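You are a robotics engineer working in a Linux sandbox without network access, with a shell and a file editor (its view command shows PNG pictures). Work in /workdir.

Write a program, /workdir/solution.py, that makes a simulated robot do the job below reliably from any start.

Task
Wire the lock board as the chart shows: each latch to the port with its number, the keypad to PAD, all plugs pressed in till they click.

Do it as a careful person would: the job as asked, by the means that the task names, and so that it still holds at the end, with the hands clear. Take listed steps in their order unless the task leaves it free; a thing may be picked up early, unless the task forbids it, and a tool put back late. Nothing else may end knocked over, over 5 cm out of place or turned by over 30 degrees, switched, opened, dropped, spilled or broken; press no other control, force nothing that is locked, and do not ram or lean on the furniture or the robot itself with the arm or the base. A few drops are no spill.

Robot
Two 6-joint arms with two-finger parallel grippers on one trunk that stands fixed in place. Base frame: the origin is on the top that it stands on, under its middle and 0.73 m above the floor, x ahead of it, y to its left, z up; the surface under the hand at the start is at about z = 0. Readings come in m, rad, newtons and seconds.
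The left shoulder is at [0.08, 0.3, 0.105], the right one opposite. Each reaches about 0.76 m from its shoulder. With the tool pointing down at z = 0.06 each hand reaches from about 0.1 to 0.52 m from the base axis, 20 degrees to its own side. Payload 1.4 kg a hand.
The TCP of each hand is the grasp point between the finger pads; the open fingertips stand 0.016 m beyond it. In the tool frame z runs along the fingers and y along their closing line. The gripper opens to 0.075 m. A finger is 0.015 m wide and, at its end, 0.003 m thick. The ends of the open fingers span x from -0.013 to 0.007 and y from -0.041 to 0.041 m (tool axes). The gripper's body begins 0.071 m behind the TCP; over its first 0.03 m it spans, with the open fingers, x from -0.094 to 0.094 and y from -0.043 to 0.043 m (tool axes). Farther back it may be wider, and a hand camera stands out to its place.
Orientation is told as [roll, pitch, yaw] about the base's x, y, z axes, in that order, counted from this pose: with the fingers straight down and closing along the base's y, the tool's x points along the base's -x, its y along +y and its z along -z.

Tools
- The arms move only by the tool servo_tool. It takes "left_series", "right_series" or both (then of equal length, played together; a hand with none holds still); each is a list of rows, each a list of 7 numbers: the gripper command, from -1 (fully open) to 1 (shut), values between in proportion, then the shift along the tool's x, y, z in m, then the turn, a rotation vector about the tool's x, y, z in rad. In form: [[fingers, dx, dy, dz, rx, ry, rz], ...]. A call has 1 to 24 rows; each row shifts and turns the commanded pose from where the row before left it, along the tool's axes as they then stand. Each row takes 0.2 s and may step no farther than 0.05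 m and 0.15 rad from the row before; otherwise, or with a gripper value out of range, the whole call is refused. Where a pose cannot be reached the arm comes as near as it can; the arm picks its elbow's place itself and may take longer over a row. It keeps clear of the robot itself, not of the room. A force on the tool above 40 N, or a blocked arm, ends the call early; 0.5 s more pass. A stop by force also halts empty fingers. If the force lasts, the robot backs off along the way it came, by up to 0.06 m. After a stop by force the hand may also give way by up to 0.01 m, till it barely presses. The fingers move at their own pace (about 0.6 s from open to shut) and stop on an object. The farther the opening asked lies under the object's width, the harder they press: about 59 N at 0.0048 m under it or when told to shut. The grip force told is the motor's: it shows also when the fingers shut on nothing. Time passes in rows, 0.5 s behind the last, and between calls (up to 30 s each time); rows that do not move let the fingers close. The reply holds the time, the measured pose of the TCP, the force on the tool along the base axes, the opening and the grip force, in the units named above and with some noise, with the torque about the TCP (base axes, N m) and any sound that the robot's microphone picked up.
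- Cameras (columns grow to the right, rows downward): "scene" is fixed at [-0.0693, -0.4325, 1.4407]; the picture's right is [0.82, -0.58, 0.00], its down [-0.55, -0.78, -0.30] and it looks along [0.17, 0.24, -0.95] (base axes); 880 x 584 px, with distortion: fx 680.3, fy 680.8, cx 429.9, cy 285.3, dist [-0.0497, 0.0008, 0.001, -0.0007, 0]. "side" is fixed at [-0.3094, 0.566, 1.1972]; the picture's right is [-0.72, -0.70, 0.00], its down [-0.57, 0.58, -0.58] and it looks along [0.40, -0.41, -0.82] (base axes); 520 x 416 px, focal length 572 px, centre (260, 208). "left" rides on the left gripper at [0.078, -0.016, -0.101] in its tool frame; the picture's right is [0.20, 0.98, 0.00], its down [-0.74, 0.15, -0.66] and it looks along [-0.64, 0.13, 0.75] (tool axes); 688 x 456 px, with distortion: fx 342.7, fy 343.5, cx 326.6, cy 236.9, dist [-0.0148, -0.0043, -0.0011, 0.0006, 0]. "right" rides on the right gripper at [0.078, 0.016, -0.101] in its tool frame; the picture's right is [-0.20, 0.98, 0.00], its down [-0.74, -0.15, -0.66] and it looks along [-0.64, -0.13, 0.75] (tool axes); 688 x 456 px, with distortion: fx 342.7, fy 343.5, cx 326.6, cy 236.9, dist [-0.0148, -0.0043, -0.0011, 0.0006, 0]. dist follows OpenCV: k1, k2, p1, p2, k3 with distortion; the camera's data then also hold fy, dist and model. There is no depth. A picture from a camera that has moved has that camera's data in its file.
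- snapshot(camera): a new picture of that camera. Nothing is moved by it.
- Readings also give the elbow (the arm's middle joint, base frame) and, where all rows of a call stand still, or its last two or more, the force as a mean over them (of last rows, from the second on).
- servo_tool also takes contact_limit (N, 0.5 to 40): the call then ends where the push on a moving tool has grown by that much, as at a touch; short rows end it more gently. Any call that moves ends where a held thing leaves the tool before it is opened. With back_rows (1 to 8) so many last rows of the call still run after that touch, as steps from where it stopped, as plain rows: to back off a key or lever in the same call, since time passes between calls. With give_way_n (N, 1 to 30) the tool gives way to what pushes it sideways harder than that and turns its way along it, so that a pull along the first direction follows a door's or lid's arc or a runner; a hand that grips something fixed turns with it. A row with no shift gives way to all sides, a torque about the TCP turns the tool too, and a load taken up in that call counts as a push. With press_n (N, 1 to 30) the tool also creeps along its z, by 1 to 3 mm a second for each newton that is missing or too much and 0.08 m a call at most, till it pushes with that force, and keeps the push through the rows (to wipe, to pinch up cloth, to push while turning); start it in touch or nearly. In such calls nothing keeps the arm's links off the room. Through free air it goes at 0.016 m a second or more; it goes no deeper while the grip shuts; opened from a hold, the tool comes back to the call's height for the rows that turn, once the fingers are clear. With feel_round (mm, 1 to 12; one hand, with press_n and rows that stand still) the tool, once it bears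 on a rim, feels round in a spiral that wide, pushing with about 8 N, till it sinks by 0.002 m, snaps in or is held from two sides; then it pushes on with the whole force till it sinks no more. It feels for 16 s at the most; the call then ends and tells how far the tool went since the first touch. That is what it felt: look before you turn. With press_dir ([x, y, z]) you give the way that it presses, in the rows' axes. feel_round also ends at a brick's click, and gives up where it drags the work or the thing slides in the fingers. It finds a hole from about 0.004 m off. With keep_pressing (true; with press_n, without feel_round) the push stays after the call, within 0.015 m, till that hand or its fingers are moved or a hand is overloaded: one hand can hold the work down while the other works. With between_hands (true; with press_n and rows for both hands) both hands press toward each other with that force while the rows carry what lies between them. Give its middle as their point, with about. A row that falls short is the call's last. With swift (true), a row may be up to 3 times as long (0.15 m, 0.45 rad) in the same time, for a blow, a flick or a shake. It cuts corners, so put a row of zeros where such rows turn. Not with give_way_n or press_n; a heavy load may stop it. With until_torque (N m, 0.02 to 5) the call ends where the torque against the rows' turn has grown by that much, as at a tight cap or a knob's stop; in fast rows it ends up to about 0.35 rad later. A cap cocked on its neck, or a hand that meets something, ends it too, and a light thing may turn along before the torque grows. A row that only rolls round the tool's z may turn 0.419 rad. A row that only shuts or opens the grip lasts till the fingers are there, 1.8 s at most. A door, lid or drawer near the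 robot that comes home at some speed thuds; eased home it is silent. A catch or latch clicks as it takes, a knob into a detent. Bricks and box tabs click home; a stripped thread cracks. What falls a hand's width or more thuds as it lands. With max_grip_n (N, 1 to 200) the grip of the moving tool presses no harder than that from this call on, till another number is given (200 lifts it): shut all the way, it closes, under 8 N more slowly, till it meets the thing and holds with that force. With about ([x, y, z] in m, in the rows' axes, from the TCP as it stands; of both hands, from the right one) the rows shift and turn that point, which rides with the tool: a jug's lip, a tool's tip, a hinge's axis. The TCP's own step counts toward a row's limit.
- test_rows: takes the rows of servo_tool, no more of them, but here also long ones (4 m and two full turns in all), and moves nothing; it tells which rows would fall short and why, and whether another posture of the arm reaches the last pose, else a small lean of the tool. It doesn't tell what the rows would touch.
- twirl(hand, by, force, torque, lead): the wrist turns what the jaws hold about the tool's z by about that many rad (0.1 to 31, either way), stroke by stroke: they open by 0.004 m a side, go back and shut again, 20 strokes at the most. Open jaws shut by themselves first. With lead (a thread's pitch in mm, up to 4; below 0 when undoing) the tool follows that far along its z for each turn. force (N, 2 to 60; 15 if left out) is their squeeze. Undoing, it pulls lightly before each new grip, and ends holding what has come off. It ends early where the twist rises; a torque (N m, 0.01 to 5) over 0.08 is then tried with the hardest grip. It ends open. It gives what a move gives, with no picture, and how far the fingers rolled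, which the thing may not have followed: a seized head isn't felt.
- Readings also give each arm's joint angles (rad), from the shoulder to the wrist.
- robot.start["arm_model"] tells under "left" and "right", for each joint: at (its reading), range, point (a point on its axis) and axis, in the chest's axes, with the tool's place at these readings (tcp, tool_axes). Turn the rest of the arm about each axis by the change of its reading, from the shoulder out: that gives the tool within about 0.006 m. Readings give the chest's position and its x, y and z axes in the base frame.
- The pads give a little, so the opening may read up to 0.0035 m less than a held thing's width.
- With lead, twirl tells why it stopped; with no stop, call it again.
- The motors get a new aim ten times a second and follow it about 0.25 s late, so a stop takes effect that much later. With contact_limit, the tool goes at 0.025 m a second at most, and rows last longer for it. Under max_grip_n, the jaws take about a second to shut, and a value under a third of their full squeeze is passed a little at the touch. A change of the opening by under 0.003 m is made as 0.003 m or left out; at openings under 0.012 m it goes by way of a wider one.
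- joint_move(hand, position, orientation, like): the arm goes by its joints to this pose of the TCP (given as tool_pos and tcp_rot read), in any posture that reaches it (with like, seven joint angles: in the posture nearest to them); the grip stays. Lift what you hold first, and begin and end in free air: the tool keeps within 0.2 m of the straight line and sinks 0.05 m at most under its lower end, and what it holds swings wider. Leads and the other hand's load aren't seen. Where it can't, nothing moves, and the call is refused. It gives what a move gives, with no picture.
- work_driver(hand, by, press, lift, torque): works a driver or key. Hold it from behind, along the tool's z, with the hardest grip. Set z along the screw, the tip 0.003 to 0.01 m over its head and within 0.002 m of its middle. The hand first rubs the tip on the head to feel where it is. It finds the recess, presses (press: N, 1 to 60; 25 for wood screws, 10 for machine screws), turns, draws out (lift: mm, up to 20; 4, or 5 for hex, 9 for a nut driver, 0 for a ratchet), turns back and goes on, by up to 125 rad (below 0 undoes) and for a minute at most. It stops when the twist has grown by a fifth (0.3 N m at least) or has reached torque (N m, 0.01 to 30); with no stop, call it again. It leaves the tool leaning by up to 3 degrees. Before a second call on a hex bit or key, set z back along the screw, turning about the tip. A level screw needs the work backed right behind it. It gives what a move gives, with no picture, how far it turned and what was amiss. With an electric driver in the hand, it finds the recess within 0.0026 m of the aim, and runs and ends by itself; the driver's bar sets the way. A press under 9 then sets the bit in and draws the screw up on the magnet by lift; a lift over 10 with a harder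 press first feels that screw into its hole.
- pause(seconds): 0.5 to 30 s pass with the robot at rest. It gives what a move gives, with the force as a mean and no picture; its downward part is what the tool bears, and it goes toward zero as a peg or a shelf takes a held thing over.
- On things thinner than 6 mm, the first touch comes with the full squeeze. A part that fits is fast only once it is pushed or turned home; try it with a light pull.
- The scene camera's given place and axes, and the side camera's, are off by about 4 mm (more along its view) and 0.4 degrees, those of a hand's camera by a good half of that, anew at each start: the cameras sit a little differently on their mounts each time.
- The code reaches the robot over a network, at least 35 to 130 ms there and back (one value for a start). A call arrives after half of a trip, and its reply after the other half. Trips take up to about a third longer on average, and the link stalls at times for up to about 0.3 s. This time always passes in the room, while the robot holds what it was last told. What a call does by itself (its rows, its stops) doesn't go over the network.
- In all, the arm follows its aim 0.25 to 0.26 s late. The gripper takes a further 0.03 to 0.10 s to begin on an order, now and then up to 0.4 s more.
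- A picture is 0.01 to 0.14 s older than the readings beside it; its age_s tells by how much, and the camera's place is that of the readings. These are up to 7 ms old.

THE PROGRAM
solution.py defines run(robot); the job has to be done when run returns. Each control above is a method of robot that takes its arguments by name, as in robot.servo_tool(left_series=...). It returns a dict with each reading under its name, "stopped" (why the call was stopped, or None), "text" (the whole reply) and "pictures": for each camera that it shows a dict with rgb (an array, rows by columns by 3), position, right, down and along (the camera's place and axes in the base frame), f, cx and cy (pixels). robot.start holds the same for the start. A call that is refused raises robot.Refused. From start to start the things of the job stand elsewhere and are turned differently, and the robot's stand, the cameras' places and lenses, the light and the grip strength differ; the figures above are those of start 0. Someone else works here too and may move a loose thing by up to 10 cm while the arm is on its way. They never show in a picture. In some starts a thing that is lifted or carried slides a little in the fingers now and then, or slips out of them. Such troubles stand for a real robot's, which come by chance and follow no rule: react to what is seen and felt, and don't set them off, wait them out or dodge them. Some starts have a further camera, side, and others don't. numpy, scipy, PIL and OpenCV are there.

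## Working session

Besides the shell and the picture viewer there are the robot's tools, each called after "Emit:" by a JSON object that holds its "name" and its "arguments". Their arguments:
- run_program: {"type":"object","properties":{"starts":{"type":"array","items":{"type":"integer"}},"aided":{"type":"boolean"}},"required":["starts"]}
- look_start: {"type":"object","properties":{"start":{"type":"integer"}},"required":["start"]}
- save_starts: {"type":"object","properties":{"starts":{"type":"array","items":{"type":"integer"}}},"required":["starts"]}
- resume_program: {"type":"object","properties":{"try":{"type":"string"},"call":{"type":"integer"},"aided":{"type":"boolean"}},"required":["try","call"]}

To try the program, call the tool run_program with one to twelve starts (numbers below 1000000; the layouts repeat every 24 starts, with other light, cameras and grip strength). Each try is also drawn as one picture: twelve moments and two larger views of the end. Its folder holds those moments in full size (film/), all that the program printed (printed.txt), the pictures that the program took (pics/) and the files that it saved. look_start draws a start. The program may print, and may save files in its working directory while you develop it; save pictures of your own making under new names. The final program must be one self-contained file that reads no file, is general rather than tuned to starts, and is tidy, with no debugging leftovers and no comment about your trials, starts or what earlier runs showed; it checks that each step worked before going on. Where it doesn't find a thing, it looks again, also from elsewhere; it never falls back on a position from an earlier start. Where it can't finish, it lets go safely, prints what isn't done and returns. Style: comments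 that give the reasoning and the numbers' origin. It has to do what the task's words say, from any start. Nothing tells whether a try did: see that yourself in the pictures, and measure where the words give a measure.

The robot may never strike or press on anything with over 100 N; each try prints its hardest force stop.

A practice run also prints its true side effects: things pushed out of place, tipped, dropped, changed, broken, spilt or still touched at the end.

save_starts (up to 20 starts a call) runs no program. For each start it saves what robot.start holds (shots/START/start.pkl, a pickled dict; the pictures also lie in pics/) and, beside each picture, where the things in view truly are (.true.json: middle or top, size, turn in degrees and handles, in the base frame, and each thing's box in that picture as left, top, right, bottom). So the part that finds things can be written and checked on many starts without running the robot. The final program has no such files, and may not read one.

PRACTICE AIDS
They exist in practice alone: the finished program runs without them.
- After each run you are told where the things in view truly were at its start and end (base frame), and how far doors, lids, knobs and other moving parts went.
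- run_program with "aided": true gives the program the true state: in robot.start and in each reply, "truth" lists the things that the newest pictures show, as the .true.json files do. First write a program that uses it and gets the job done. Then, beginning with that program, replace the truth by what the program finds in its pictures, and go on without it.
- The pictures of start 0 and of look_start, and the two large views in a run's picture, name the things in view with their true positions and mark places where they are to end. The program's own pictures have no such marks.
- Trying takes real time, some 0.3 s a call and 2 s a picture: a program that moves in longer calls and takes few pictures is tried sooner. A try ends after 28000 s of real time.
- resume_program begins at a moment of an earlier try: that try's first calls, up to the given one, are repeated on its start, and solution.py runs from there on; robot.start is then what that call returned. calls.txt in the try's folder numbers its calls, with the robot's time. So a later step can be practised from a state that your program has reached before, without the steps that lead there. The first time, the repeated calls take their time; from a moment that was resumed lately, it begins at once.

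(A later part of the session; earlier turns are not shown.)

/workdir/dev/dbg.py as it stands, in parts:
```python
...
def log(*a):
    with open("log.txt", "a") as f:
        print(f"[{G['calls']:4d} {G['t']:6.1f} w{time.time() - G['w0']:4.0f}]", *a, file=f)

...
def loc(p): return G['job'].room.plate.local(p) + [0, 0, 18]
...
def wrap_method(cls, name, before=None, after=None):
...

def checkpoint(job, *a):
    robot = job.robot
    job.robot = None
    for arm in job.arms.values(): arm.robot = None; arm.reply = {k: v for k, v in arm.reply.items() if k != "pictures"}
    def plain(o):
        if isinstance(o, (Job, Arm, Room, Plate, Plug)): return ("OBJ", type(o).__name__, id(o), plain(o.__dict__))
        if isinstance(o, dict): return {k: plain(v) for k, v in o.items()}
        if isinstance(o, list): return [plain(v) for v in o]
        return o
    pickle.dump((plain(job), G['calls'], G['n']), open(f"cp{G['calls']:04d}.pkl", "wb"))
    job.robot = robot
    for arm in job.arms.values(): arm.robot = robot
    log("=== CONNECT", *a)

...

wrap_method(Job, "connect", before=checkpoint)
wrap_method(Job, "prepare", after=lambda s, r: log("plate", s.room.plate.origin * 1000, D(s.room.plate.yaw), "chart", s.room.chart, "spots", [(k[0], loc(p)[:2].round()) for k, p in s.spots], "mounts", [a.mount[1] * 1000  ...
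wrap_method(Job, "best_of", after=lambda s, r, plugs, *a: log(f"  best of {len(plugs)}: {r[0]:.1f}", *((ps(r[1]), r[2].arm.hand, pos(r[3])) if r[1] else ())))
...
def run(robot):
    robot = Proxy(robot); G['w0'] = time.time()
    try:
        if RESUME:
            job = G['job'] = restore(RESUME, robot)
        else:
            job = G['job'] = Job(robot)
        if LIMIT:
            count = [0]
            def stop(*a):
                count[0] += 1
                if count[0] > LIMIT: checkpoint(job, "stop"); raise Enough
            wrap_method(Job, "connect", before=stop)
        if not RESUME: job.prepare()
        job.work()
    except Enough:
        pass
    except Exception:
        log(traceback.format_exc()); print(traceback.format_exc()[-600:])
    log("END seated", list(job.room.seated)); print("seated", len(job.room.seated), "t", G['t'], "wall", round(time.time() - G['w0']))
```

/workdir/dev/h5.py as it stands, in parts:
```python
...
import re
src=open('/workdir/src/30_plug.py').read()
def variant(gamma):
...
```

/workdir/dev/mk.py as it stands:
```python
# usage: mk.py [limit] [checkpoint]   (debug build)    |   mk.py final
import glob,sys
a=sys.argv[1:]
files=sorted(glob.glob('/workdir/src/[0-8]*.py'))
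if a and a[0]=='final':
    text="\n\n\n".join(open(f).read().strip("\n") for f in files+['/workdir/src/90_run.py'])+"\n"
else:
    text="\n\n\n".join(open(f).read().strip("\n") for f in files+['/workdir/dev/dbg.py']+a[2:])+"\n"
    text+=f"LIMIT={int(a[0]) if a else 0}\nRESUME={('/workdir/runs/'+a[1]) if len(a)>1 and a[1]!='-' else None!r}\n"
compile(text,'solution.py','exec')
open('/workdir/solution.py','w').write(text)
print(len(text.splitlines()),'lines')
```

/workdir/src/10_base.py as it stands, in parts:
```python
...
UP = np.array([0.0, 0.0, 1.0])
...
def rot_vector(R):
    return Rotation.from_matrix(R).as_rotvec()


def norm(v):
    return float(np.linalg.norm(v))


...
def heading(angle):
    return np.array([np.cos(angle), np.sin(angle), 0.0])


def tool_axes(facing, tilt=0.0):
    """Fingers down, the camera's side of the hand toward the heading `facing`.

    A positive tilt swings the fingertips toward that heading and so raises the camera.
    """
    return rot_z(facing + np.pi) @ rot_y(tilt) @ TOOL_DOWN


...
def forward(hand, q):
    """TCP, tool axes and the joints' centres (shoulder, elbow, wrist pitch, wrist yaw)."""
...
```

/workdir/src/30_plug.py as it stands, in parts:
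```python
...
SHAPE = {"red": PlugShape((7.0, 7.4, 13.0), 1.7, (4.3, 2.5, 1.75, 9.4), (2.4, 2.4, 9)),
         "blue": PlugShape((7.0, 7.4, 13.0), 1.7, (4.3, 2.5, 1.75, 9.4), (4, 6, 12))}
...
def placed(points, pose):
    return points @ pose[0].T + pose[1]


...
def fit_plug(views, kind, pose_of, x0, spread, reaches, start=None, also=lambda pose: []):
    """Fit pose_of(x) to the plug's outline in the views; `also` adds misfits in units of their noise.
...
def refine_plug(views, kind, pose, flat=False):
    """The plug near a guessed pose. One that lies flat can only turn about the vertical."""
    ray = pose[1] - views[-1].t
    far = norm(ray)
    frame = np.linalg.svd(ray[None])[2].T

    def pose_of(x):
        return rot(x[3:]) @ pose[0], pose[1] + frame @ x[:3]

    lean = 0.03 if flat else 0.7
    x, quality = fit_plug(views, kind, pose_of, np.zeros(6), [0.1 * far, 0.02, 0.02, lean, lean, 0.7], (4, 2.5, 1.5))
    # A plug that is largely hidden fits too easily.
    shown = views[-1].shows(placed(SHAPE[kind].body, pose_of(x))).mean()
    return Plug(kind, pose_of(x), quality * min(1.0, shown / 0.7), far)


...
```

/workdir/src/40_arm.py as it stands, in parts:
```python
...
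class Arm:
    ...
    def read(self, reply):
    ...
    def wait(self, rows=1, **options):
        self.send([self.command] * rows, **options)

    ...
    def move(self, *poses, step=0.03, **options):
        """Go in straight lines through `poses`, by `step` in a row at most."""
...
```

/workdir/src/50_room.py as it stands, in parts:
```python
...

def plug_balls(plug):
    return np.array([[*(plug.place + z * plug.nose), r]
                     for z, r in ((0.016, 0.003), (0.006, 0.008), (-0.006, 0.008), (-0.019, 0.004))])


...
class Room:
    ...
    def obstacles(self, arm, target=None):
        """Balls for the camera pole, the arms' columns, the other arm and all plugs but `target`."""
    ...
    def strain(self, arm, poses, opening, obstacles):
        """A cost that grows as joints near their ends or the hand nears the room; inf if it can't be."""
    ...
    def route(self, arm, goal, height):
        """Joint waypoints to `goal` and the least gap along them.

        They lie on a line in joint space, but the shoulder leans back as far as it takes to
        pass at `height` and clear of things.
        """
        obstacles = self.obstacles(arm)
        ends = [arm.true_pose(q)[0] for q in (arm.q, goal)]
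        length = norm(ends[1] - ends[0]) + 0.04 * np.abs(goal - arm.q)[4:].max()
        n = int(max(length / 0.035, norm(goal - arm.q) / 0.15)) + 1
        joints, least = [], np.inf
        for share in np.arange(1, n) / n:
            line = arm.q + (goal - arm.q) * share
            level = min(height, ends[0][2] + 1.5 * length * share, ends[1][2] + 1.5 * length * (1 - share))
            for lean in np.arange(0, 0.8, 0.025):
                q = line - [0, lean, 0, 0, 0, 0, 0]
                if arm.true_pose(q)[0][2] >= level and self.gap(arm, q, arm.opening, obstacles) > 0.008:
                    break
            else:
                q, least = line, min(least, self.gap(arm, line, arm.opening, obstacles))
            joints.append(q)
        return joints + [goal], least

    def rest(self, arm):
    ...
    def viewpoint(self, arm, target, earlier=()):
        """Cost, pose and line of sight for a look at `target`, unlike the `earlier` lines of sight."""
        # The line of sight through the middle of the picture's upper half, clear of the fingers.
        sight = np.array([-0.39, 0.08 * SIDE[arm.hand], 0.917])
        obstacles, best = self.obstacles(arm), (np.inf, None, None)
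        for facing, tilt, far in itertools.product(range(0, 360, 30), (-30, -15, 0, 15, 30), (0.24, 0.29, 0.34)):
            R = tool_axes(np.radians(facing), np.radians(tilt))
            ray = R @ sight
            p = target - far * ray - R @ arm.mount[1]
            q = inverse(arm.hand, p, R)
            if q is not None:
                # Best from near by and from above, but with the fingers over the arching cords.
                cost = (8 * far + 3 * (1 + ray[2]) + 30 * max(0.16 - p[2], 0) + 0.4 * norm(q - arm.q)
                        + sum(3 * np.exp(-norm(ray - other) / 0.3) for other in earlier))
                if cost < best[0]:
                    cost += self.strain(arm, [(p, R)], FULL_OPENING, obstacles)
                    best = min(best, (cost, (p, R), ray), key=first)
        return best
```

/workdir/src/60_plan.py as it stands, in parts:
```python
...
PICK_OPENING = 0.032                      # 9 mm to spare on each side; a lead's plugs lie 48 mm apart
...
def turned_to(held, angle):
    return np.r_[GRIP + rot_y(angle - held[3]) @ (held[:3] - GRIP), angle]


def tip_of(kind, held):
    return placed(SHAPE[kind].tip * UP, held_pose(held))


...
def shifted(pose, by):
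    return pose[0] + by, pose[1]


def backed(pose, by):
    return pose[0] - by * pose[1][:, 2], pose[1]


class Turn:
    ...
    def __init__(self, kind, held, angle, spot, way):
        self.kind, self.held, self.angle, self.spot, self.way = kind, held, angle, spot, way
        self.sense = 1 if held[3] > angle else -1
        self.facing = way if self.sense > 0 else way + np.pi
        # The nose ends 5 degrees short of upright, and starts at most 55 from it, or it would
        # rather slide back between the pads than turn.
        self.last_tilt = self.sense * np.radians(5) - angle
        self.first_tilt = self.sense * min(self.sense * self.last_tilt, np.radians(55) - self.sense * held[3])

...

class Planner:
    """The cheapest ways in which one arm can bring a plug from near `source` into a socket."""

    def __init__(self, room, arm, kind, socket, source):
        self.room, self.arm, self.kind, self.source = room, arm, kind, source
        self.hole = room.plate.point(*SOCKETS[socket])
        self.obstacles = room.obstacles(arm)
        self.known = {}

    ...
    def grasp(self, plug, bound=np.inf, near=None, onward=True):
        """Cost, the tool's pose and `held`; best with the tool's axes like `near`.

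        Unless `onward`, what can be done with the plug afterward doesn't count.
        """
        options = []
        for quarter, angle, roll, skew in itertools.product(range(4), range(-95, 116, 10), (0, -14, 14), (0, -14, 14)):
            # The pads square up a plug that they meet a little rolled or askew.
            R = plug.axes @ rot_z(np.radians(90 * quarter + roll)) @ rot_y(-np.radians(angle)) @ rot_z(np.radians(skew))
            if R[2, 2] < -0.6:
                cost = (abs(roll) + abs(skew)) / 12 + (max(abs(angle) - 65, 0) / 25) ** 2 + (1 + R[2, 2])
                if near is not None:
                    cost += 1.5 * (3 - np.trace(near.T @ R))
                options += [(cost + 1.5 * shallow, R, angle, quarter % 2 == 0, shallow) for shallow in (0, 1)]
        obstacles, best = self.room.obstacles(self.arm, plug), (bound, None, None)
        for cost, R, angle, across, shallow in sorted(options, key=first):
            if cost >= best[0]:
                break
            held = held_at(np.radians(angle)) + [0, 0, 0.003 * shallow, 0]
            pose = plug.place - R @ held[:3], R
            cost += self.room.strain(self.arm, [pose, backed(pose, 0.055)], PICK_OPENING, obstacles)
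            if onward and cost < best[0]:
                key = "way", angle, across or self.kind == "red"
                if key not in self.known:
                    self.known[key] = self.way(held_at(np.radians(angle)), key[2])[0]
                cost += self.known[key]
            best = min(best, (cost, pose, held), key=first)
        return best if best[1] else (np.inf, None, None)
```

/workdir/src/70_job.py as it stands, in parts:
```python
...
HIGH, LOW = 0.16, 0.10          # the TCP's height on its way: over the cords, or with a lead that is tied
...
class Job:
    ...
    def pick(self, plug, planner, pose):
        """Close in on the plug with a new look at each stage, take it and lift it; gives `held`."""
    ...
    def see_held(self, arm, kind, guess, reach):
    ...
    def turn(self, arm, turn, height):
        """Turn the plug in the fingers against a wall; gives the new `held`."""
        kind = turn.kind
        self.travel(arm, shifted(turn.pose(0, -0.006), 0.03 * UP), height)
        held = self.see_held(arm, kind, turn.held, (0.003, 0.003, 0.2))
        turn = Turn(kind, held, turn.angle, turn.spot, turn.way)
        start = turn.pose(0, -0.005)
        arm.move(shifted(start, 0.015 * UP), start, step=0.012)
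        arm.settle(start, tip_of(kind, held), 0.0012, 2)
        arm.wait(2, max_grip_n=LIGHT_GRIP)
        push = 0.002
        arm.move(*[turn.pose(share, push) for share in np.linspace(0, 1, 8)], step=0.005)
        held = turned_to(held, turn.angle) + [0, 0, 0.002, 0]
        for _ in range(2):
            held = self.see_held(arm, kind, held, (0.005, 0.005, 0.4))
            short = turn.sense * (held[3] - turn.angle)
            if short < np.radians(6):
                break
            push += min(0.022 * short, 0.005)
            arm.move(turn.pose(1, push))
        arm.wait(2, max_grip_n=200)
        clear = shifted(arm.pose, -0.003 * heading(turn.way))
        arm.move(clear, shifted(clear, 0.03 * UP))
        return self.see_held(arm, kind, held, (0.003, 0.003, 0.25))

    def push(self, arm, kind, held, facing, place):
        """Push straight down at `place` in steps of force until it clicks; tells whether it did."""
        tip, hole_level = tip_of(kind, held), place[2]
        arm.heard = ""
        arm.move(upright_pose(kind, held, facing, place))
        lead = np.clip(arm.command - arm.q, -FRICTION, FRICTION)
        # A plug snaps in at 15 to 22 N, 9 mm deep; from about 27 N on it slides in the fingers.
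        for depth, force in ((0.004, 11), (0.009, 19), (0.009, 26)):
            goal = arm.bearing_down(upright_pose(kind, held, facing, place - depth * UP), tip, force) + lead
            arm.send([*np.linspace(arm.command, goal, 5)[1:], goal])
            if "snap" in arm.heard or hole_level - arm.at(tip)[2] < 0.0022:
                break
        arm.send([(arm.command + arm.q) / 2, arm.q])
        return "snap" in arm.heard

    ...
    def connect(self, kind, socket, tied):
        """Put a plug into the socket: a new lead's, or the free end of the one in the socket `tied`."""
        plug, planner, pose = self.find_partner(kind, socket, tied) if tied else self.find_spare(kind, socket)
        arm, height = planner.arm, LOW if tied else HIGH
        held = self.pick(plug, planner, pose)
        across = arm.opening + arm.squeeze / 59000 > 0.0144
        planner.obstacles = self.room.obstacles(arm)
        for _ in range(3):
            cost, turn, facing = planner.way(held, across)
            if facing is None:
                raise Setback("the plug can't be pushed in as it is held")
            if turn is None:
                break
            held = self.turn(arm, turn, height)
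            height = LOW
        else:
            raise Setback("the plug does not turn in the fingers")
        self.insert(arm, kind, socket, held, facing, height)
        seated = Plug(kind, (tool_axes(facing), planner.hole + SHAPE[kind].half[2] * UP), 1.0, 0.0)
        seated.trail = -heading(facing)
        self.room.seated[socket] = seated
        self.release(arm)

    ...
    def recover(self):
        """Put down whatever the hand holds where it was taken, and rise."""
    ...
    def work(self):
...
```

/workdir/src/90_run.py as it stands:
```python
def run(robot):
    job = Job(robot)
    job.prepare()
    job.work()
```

View /workdir/dev/t.png

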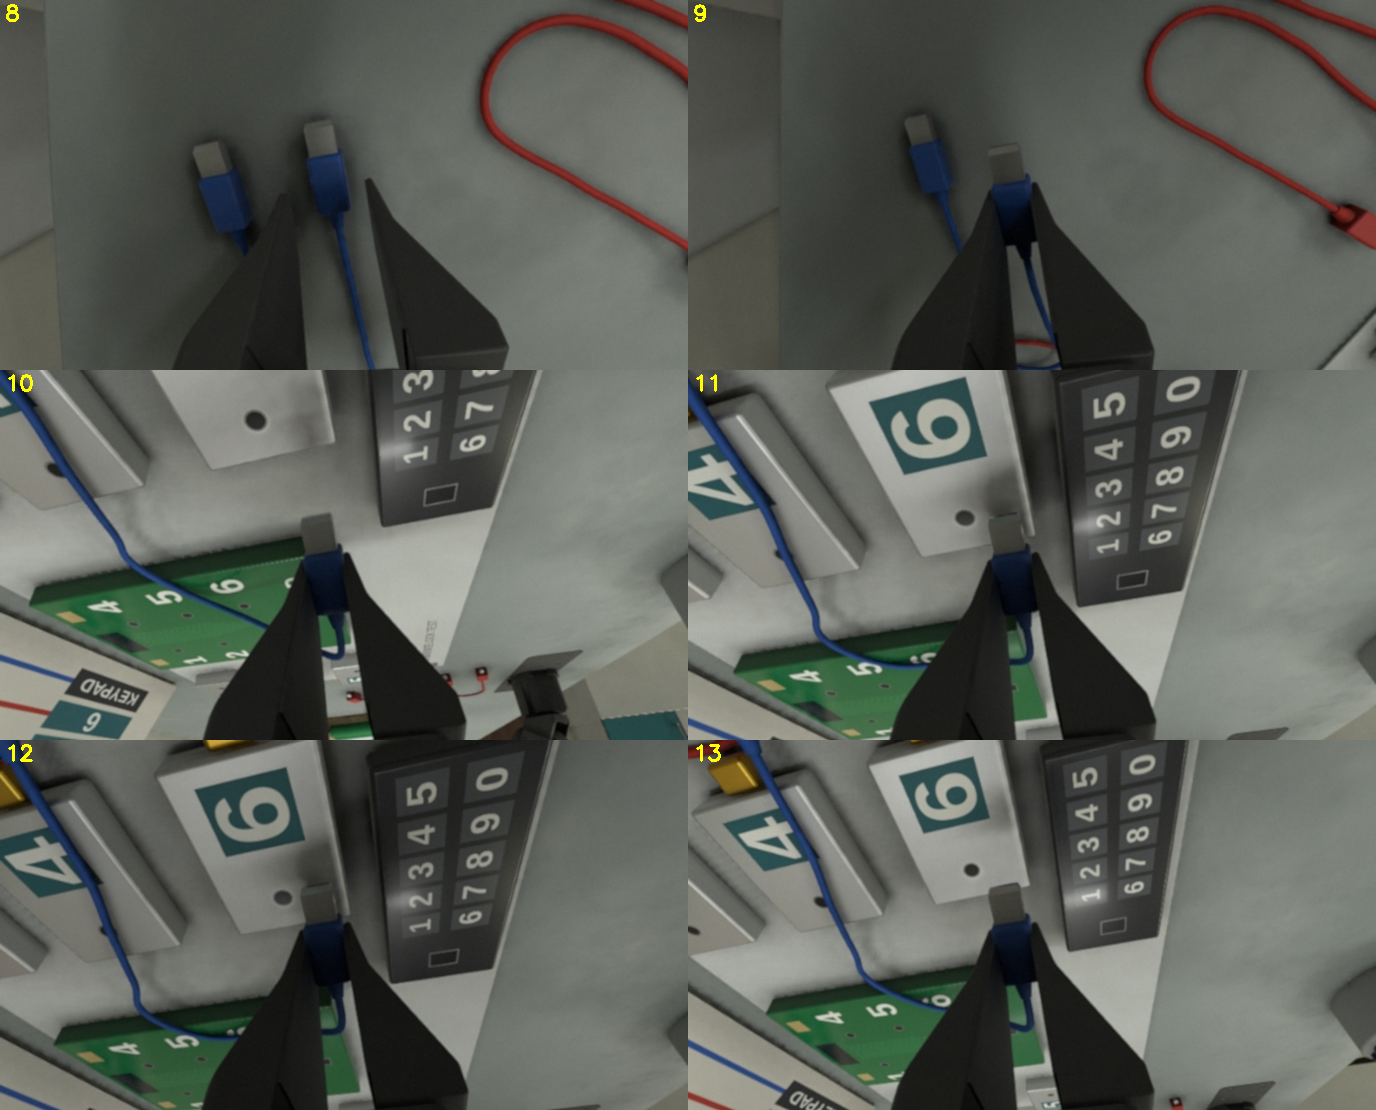

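```bash
cd /workdir; cat > dev/ed.py <<'E'
def sub(path, old, new, count=1):
    p='/workdir/'+path; s=open(p).read()
    assert s.count(old)>=1, (path, old[:60])
    assert count!=1 or s.count(old)==1, ('many', path, old[:60])
    open(p,'w').write(s.replace(old,new))
def between(path, start, end, new):
    p='/workdir/'+path; s=open(p).read()
    i=s.index(start); j=s.index(end,i) if end else len(s)
    open(p,'w').write(s[:i]+new+s[j:])
E
cd dev; python3 - <<'E'
from ed import *
between('src/60_plan.py','        # The nose ends 5 degrees short','class Planner','''        # The nose ends 5 degrees short of upright, and starts at most 52 from it, or it would
        # rather slide back between the pads than turn.
        self.last_tilt = self.sense * np.radians(5) - angle
        self.first_tilt = self.sense * min(self.sense * self.last_tilt, np.radians(52) - self.sense * held[3])

    def pose(self, share, push=0.0):
        """The tool's pose when that share of the turn is done and the tip is `push` past the wall."""
        angle = self.held[3] + share * (self.angle - self.held[3])
        tilt = self.first_tilt + share * (self.last_tilt - self.first_tilt)
        R = tool_axes(self.facing, tilt)
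        shape = SHAPE[self.kind]
        # The wall is 15 mm high. The tip starts low, so as not to slip over it while the plug
        # lags; at the end only the nose may lie under the wall's top.
        depth = np.interp(share, [0, 0.3, 1], [0.0095, 0.0105, shape.tip - shape.half[2] - 0.002])
        tip = self.spot - depth * UP + (push - shape.nose[:, 0].max() * np.cos(angle + tilt)) * heading(self.way)
        return tip - R @ tip_of(self.kind, turned_to(self.held, angle)), R


''')
sub('src/60_plan.py','cost = (abs(roll) + abs(skew)) / 12 +','cost = abs(roll) / 8 + abs(skew) / 14 +')
sub('src/60_plan.py','''        obstacles, best = self.room.obstacles(self.arm, plug), (bound, None, None)
''','''        obstacles, best = self.room.obstacles(self.arm, plug), (bound, None, None)
        # A plug that seems sunk in the bench shows that the arm is higher than it is thought to be.
        sunk = max(0.0, -placed(SHAPE[plug.kind].body, plug.pose)[:, 2].min()) * UP
''')
sub('src/60_plan.py','''            cost += self.room.strain(self.arm, [pose, backed(pose, 0.055)], PICK_OPENING, obstacles)''','''            cost += self.room.strain(self.arm, [shifted(pose, sunk), backed(pose, 0.055)], PICK_OPENING, obstacles)''')
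sub('src/30_plug.py','''    x, quality = fit_plug(views, kind, pose_of, np.zeros(6), [0.1 * far, 0.02, 0.02, lean, lean, 0.7], (4, 2.5, 1.5))''','''    x, quality = fit_plug(views, kind, pose_of, np.zeros(6), [0.1 * far, 0.02, 0.02, lean, lean, 0.7], (4, 2.5, 1.5),
                          also=lambda pose: [(pose[1][2] - 0.007) / 0.004] * flat)''')
sub('src/50_room.py','''        n = int(max(length / 0.035, norm(goal - arm.q) / 0.15)) + 1
''','''        n = int(max(length / 0.012, norm(goal - arm.q) / 0.05)) + 1
''')
sub('src/50_room.py','''        return joints + [goal], least
''','''        return thinned(arm.hand, [arm.q, *joints, goal]), least
''')
sub('src/50_room.py','''def plug_balls(plug):''','''def thinned(hand, joints):
    """Of closely spaced waypoints, those that make one servo row each."""
    poses = [forward(hand, q)[:2] for q in joints]
    kept, (last_p, last_R) = [], poses[0]
    for q, pose, (p, R) in zip(joints[1:], poses[1:], poses[2:]):
        if norm(p - last_p) > 0.043 or norm(rot_vector(last_R.T @ R)) > 0.14:
            kept.append(q)
            last_p, last_R = pose
    return kept + [joints[-1]]


def plug_balls(plug):''')
sub('src/50_room.py','+ 0.4 * norm(q - arm.q)','+ 0.6 * norm(q - arm.q)')
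between('src/70_job.py','        push = 0.002\n','    def push(self','''        # The soft arm takes about 3 mm to come up with the force that turns the plug.
        push = 0.003
        arm.move(*[turn.pose(share, push) for share in np.linspace(0, 1, 8)], step=0.005)
        for again in (True, True, False):
            half = turned_to(turn.held, (turn.held[3] + turn.angle) / 2)
            held = self.see_held(arm, kind, half, (0.006, 0.007, abs(half[3] - turn.angle) + 0.2))
            short = turn.sense * (held[3] - turn.angle)
            if not (again and np.radians(7) < short < np.radians(30)):
                break
            push += min(0.022 * short, 0.005)
            arm.move(turn.pose(1, push))
        arm.wait(2, max_grip_n=200)
        clear = shifted(arm.pose, -0.003 * heading(turn.way))
        arm.move(clear, shifted(clear, 0.03 * UP))
        return held

''')
sub('src/70_job.py','''        arm, height = planner.arm, LOW if tied else HIGH
        held = self.pick(plug, planner, pose)
''','''        self.seat(planner, socket, self.pick(plug, planner, pose), LOW if tied else HIGH)

    def seat(self, planner, socket, held, height):
        arm, kind = planner.arm, planner.kind
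''')
sub('dev/dbg.py','def checkpoint(job, *a):','def checkpoint(job, *a):\n    job.pending = list(a) if isinstance(a[0], Planner) else None\n    if job.pending: a[0].known = {}')
sub('dev/dbg.py','(Job, Arm, Room, Plate, Plug)','(Job, Arm, Room, Plate, Plug, Planner)')
sub('dev/dbg.py','log("=== CONNECT", *a)','log("  cp") if job.pending else log("=== CONNECT", *a)')
sub('dev/dbg.py','wrap_method(Job, "connect", before=checkpoint)','wrap_method(Job, "connect", before=checkpoint)\nwrap_method(Job, "seat", before=checkpoint)')
sub('dev/dbg.py','''        job.work()
''','''        elif getattr(job, "pending", None):
            try: job.seat(*job.pending)
            except Setback as why: print(why); job.recover()
        job.work()
''')
sub('dev/dbg.py','''"spots", [(k[0], loc(p)[:2].round()) for k, p in s.spots], ''','''"spots", len(s.spots), ''')
E
cd ..; python3 dev/mk.py 2
```

```text
1822 lines
```

Emit:
{"name": "run_program", "arguments": {"starts": [20,7], "aided": true}}

```text
start 20: the program ran to its end; ended at 20 s after 11 calls; force stops 0; side effects: none; picture: runs/022_start20/film.png
truly, at the start (base frame, m): red lead middle [0.153, 0.327, 0.003]; red plug middle [0.149, 0.23, 0.007], turned 12.0 degrees; red plug middle [0.196, 0.24, 0.007], turned 12.0 degrees; red lead middle [0.23, -0.425, 0.003]; red plug middle [0.253, -0.331, 0.007], turned -180.0 degrees; red plug middle [0.206, -0.331, 0.007], turned 180.0 degrees; red lead middle [0.275, 0.352, 0.003]; red plug middle [0.289, 0.256, 0.007], turned 22.0 degrees; red plug middle [0.333, 0.275, 0.007], turned 22.0 degrees; red lead middle [0.296, -0.415, 0.003]; red plug middle [0.336, -0.327, 0.007], turned 170.0 degrees; red plug middle [0.288, -0.319, 0.007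], turned 170.0 degrees; red lead middle [0.478, 0.37, 0.003]; red plug middle [0.432, 0.284, 0.007], turned -14.0 degrees; red plug middle [0.479, 0.273, 0.007], turned -14.0 degrees; red lead middle [0.505, -0.447, 0.004]
truly, at the end (base frame, m): red lead middle [0.153, 0.327, 0.003]; red plug middle [0.149, 0.23, 0.007], turned 12.0 degrees; red plug middle [0.196, 0.24, 0.007], turned 12.0 degrees; red lead middle [0.23, -0.425, 0.003]; red plug middle [0.206, -0.331, 0.007], turned 180.0 degrees; red lead middle [0.275, 0.352, 0.003]; red plug middle [0.289, 0.256, 0.007], turned 22.0 degrees; red plug middle [0.333, 0.275, 0.007], turned 22.0 degrees; red lead middle [0.296, -0.415, 0.003]; red plug middle [0.336, -0.327, 0.007], turned 170.0 degrees; red plug middle [0.288, -0.319, 0.007], turned 170.0 degrees; red lead middle [0.478, 0.37, 0.003]; red plug middle [0.432, 0.284, 0.007], turned -14.0 degrees; red plug middle [0.479, 0.273, 0.007], turned -14.0 degrees; red lead middle [0.505, -0.447, 0.004]; red plug middle [0.532, -0.355, 0.007], turned 178.0 degrees
pread, 3), scale, x, 3)
  File "solution.py", line 130, in robust_fit
    e, J = misfit(x), slope(misfit, x, spread * 0.02) * spread
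           ~~~~~~^^^
  File "solution.py", line 550, in <lambda>
    x = robust_fit(lambda x: np.r_[off_edges(x), np.multiply(also(pose_of(x)), 3 * scale)],
                                                             ~~~~^^^^^^^^^^^^
  File "solution.py", line 628, in <lambda>
    also=lambda pose: [(pose[1][2] - 0.007) / 0.004] * flat)
                      ~~~~~~~~~~~~~~~~~~~~~~~~~~~~~~~^~~~~~
TypeError: can't multiply sequence by non-int of type 'numpy.bool'

seated 0 t 19.8 wall 23

start 7: the program ran to its end; ended at 16 s after 9 calls; force stops 0; side effects: none; picture: runs/022_start7/film.png
truly, at the start (base frame, m): red lead middle [0.184, 0.565, 0.003]; red plug middle [0.11, 0.502, 0.007], turned -35.0 degrees; red plug middle [0.15, 0.474, 0.007], turned -35.0 degrees; red lead middle [0.202, -0.155, 0.003]; red plug middle [0.22, -0.06, 0.007], turned -177.0 degrees; red plug middle [0.172, -0.063, 0.007], turned -177.0 degrees; red lead middle [0.303, 0.667, 0.003]; red plug middle [0.299, 0.57, 0.007], turned 11.0 degrees; red plug middle [0.346, 0.58, 0.007], turned 11.0 degrees; red lead middle [0.336, -0.15, 0.003]; red plug middle [0.336, -0.053, 0.007], turned -166.0 degrees; red plug middle [0.289, -0.065, 0.007], turned -166.0 degrees; red lead middle [0.392, 0.668, 0.003]; red plug middle [0.398, 0.572, 0.007], turned 18.0 degrees; red plug middle [0.444, 0.586, 0.007], turned 18.0 degrees; red lead middle [0.404, -0.143, 0.003]
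truly, at the end (base frame, m): red lead middle [0.184, 0.565, 0.003]; red plug middle [0.11, 0.502, 0.007], turned -35.0 degrees; red plug middle [0.15, 0.474, 0.007], turned -35.0 degrees; red lead middle [0.202, -0.155, 0.003]; red plug middle [0.22, -0.06, 0.007], turned -177.0 degrees; red plug middle [0.172, -0.063, 0.007], turned -177.0 degrees; red lead middle [0.303, 0.667, 0.003]; red plug middle [0.299, 0.57, 0.007], turned 11.0 degrees; red plug middle [0.346, 0.58, 0.007], turned 11.0 degrees; red lead middle [0.336, -0.15, 0.003]; red plug middle [0.336, -0.053, 0.007], turned -166.0 degrees; red plug middle [0.289, -0.065, 0.007], turned -166.0 degrees; red lead middle [0.392, 0.668, 0.003]; red plug middle [0.398, 0.572, 0.007], turned 18.0 degrees; red plug middle [0.444, 0.586, 0.007], turned 18.0 degrees; red lead middle [0.404, -0.143, 0.003]
pread, 3), scale, x, 3)
  File "solution.py", line 130, in robust_fit
    e, J = misfit(x), slope(misfit, x, spread * 0.02) * spread
           ~~~~~~^^^
  File "solution.py", line 550, in <lambda>
    x = robust_fit(lambda x: np.r_[off_edges(x), np.multiply(also(pose_of(x)), 3 * scale)],
                                                             ~~~~^^^^^^^^^^^^
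  File "solution.py", line 628, in <lambda>
    also=lambda pose: [(pose[1][2] - 0.007) / 0.004] * flat)
                      ~~~~~~~~~~~~~~~~~~~~~~~~~~~~~~~^~~~~~
TypeError: can't multiply sequence by non-int of type 'numpy.bool'

seated 0 t 15.5 wall 18
```

```bash
cd /workdir; cut -c1-200 runs/022_start20/log.txt | head -90
```

```text
[   3    5.3 w   7] plate [394.3 -45.8  18. ] 0.0 chart (np.float64(-270.0), np.float64(180.0)) spots 114 mounts [array([  79.1,  -14.5, -101.9]), array([  79.2,   16.3, -102.1])]
[   3    5.3 w   7] === CONNECT blue keypad None
[   5    9.4 w  11]   v1 right [ -25.  -107.   175.1] f91 t31 r-2 marks 16 d[-12.5  -3.4   0.6]
[   7   13.3 w  15]   v2 right [ -42.8 -419.5  156.9] f150 t-15 r-0 marks 0 d[0. 0. 0.]
[   7   13.3 w  15]     plugs (0.0s) b[ -24.9 -532.6    3. ] hd-152 tl90 q0.93; b[ -47.7 -489.6    2.4] hd-152 tl90 q0.91
[   7   13.3 w  17]   best of 2: 9.8 b[ -47.7 -489.6    2.4] hd-152 tl90 q0.91 right [ -48.6 -490.1   13. ] f-152 t5 r0
[   9   18.1 w  21]   v3 right [ -46.5 -489.    67.8] f-152 t5 r0 marks 0 d[0. 0. 0.]
[   9   18.1 w  21]     plugs (0.0s) b[ -29.2 -527.     4.7] hd-151 tl91 q0.93; b[ -51.7 -484.4    3.3] hd-151 tl90 q0.91
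[   9   18.1 w  21]     track b[ -51.7 -484.4    3.3] hd-151 tl90 q0.91 
[   9   18.1 w  21]     grasp 4.9 [ -52.6 -484.9   13.8] f-151 t5 r0 (x-2.0 y0.0 z10.4 a85)
[  11   19.8 w  23]   v4 right [ -51.5 -485.9   31.5] f-152 t5 r-0 marks 0 d[0. 0. 0.]
[  11   19.8 w  23] Traceback (most recent call last):
  File "solution.py", line 1815, in run
    job.work()
    ~~~~~~~~^^
  File "solution.py", line 1663, in work
    self.connect(*self.next_step())
    ~~~~~~~~~~~~^^^^^^^^^^^^^^^^^^^
  File "solution.py", line 1709, in new
    r = old(self, *a, **k)
  File "solution.py", line 1709, in new
    r = old(self, *a, **k)
  File "solution.py", line 1613, in connect
    self.seat(planner, socket, self.pick(plug, planner, pose), LOW if tied else HIGH)
                               ~~~~~~~~~^^^^^^^^^^^^^^^^^^^^^
  File "solution.py", line 1501, in pick
    plug = self.track(self.look(arm), plug)
  File "solution.py", line 1709, in new
    r = old(self, *a, **k)
  File "solution.py", line 1480, in track
    seen = [refine_plug([view], plug.kind, plug.pose, plug.flat)]
            ~~~~~~~~~~~^^^^^^^^^^^^^^^^^^^^^^^^^^^^^^^^^^^^^^^^^
  File "solution.py", line 627, in refine_plug
    x, quality = fit_plug(views, kind, pose_of, np.zeros(6), [0.1 * far, 0.02, 0.02, lean, lean, 0.7], (4, 2.5, 1.5),
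                 ~~~~~~~~^^^^^^^^^^^^^^^^^^^^^^^^^^^^^^^^^^^^^^^^^^^^^^^^^^^^^^^^^^^^^^^^^^^^^^^^^^^^^^^^^^^^^^^^^^^^
                          also=lambda pose: [(pose[1][2] - 0.007) / 0.004] * flat)
                          ^^^^^^^^^^^^^^^^^^^^^^^^^^^^^^^^^^^^^^^^^^^^^^^^^^^^^^^^
  File "solution.py", line 550, in fit_plug
    x = robust_fit(lambda x: np.r_[off_edges(x), np.multiply(also(pose_of(x)), 3 * scale)],
                   x0, np.divide(spread, 3), scale, x, 3)
  File "solution.py", line 130, in robust_fit
    e, J = misfit(x), slope(misfit, x, spread * 0.02) * spread
           ~~~~~~^^^
  File "solution.py", line 550, in <lambda>
    x = robust_fit(lambda x: np.r_[off_edges(x), np.multiply(also(pose_of(x)), 3 * scale)],
                                                             ~~~~^^^^^^^^^^^^
  File "solution.py", line 628, in <lambda>
    also=lambda pose: [(pose[1][2] - 0.007) / 0.004] * flat)
                      ~~~~~~~~~~~~~~~~~~~~~~~~~~~~~~~^~~~~~
TypeError: can't multiply sequence by non-int of type 'numpy.bool'

[  11   19.8 w  23] END seated []
```

```bash
cd /workdir/dev; python3 - <<'E'
from ed import *
sub('src/30_plug.py','also=lambda pose: [(pose[1][2] - 0.007) / 0.004] * flat)','also=lambda pose: [flat * (pose[1][2] - 0.007) / 0.004])')
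sub('dev/dbg.py','print(traceback.format_exc()[-600:])','print(traceback.format_exc()[-150:])')
E
cd ..; python3 dev/mk.py 2
```

```text
1822 lines
```

Emit:
{"name": "run_program", "arguments": {"starts": [20,7], "aided": true}}

```text
start 20: the program ran to its end; ended at 157 s after 130 calls; force stops 0; side effects: none; picture: runs/023_start20/film.png
truly, at the start (base frame, m): red lead middle [0.153, 0.327, 0.003]; red plug middle [0.149, 0.23, 0.007], turned 12.0 degrees; red plug middle [0.196, 0.24, 0.007], turned 12.0 degrees; red lead middle [0.23, -0.425, 0.003]; red plug middle [0.253, -0.331, 0.007], turned -180.0 degrees; red plug middle [0.206, -0.331, 0.007], turned 180.0 degrees; red lead middle [0.275, 0.352, 0.003]; red plug middle [0.289, 0.256, 0.007], turned 22.0 degrees; red plug middle [0.333, 0.275, 0.007], turned 22.0 degrees; red lead middle [0.296, -0.415, 0.003]; red plug middle [0.336, -0.327, 0.007], turned 170.0 degrees; red plug middle [0.288, -0.319, 0.007], turned 170.0 degrees; red lead middle [0.478, 0.37, 0.003]; red plug middle [0.432, 0.284, 0.007], turned -14.0 degrees; red plug middle [0.479, 0.273, 0.007], turned -14.0 degrees; red lead middle [0.505, -0.447, 0.004]
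truly, at the end (base frame, m): red lead middle [0.153, 0.327, 0.003]; red plug middle [0.149, 0.23, 0.007], turned 12.0 degrees; red plug middle [0.196, 0.24, 0.007], turned 12.0 degrees; red lead middle [0.23, -0.425, 0.003]; red plug middle [0.253, -0.331, 0.007], turned -180.0 degrees; red plug middle [0.206, -0.331, 0.007], turned 180.0 degrees; red lead middle [0.275, 0.352, 0.003]; red plug middle [0.289, 0.256, 0.007], turned 22.0 degrees; red plug middle [0.333, 0.275, 0.007], turned 22.0 degrees; red lead middle [0.296, -0.415, 0.003]; red plug middle [0.336, -0.327, 0.007], turned 170.0 degrees; red plug middle [0.288, -0.319, 0.007], turned 170.0 degrees; red lead middle [0.478, 0.37, 0.003]; red plug middle [0.432, 0.284, 0.007], turned -14.0 degrees; red plug middle [0.479, 0.273, 0.007], turned -14.0 degrees; red lead middle [0.416, -0.302, 0.004]
Trying again: the plug does not turn in the fingers
Trying again: the plug does not click into keypad
seated 0 t 157.0 wall 332

start 7: the program ran to its end; ended at 132 s after 101 calls; force stops 0; side effects: none; picture: runs/023_start7/film.png
truly, at the start (base frame, m): red lead middle [0.184, 0.565, 0.003]; red plug middle [0.11, 0.502, 0.007], turned -35.0 degrees; red plug middle [0.15, 0.474, 0.007], turned -35.0 degrees; red lead middle [0.202, -0.155, 0.003]; red plug middle [0.22, -0.06, 0.007], turned -177.0 degrees; red plug middle [0.172, -0.063, 0.007], turned -177.0 degrees; red lead middle [0.303, 0.667, 0.003]; red plug middle [0.299, 0.57, 0.007], turned 11.0 degrees; red plug middle [0.346, 0.58, 0.007], turned 11.0 degrees; red lead middle [0.336, -0.15, 0.003]; red plug middle [0.336, -0.053, 0.007], turned -166.0 degrees; red plug middle [0.289, -0.065, 0.007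], turned -166.0 degrees; red lead middle [0.392, 0.668, 0.003]; red plug middle [0.398, 0.572, 0.007], turned 18.0 degrees; red plug middle [0.444, 0.586, 0.007], turned 18.0 degrees; red lead middle [0.404, -0.143, 0.003]
truly, at the end (base frame, m): red lead middle [0.184, 0.565, 0.003]; red plug middle [0.11, 0.502, 0.007], turned -35.0 degrees; red plug middle [0.15, 0.474, 0.007], turned -35.0 degrees; red lead middle [0.202, -0.155, 0.003]; red plug middle [0.22, -0.06, 0.007], turned -177.0 degrees; red plug middle [0.172, -0.063, 0.007], turned -177.0 degrees; red lead middle [0.303, 0.667, 0.003]; red plug middle [0.299, 0.57, 0.007], turned 11.0 degrees; red plug middle [0.346, 0.58, 0.007], turned 11.0 degrees; red lead middle [0.368, -0.064, 0.008]; red plug middle [0.279, -0.01, 0.007], turned -114.0 degrees; red plug middle [0.28, -0.059, 0.007], turned -109.0 degrees; red lead middle [0.392, 0.668, 0.003]; red plug middle [0.398, 0.572, 0.007], turned 18.0 degrees; red plug middle [0.444, 0.586, 0.007], turned 18.0 degrees; red lead middle [0.422, -0.112, 0.003]
Trying again: the plug does not turn in the fingers
Trying again: the plug does not turn in the fingers
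seated 0 t 131.8 wall 270
```

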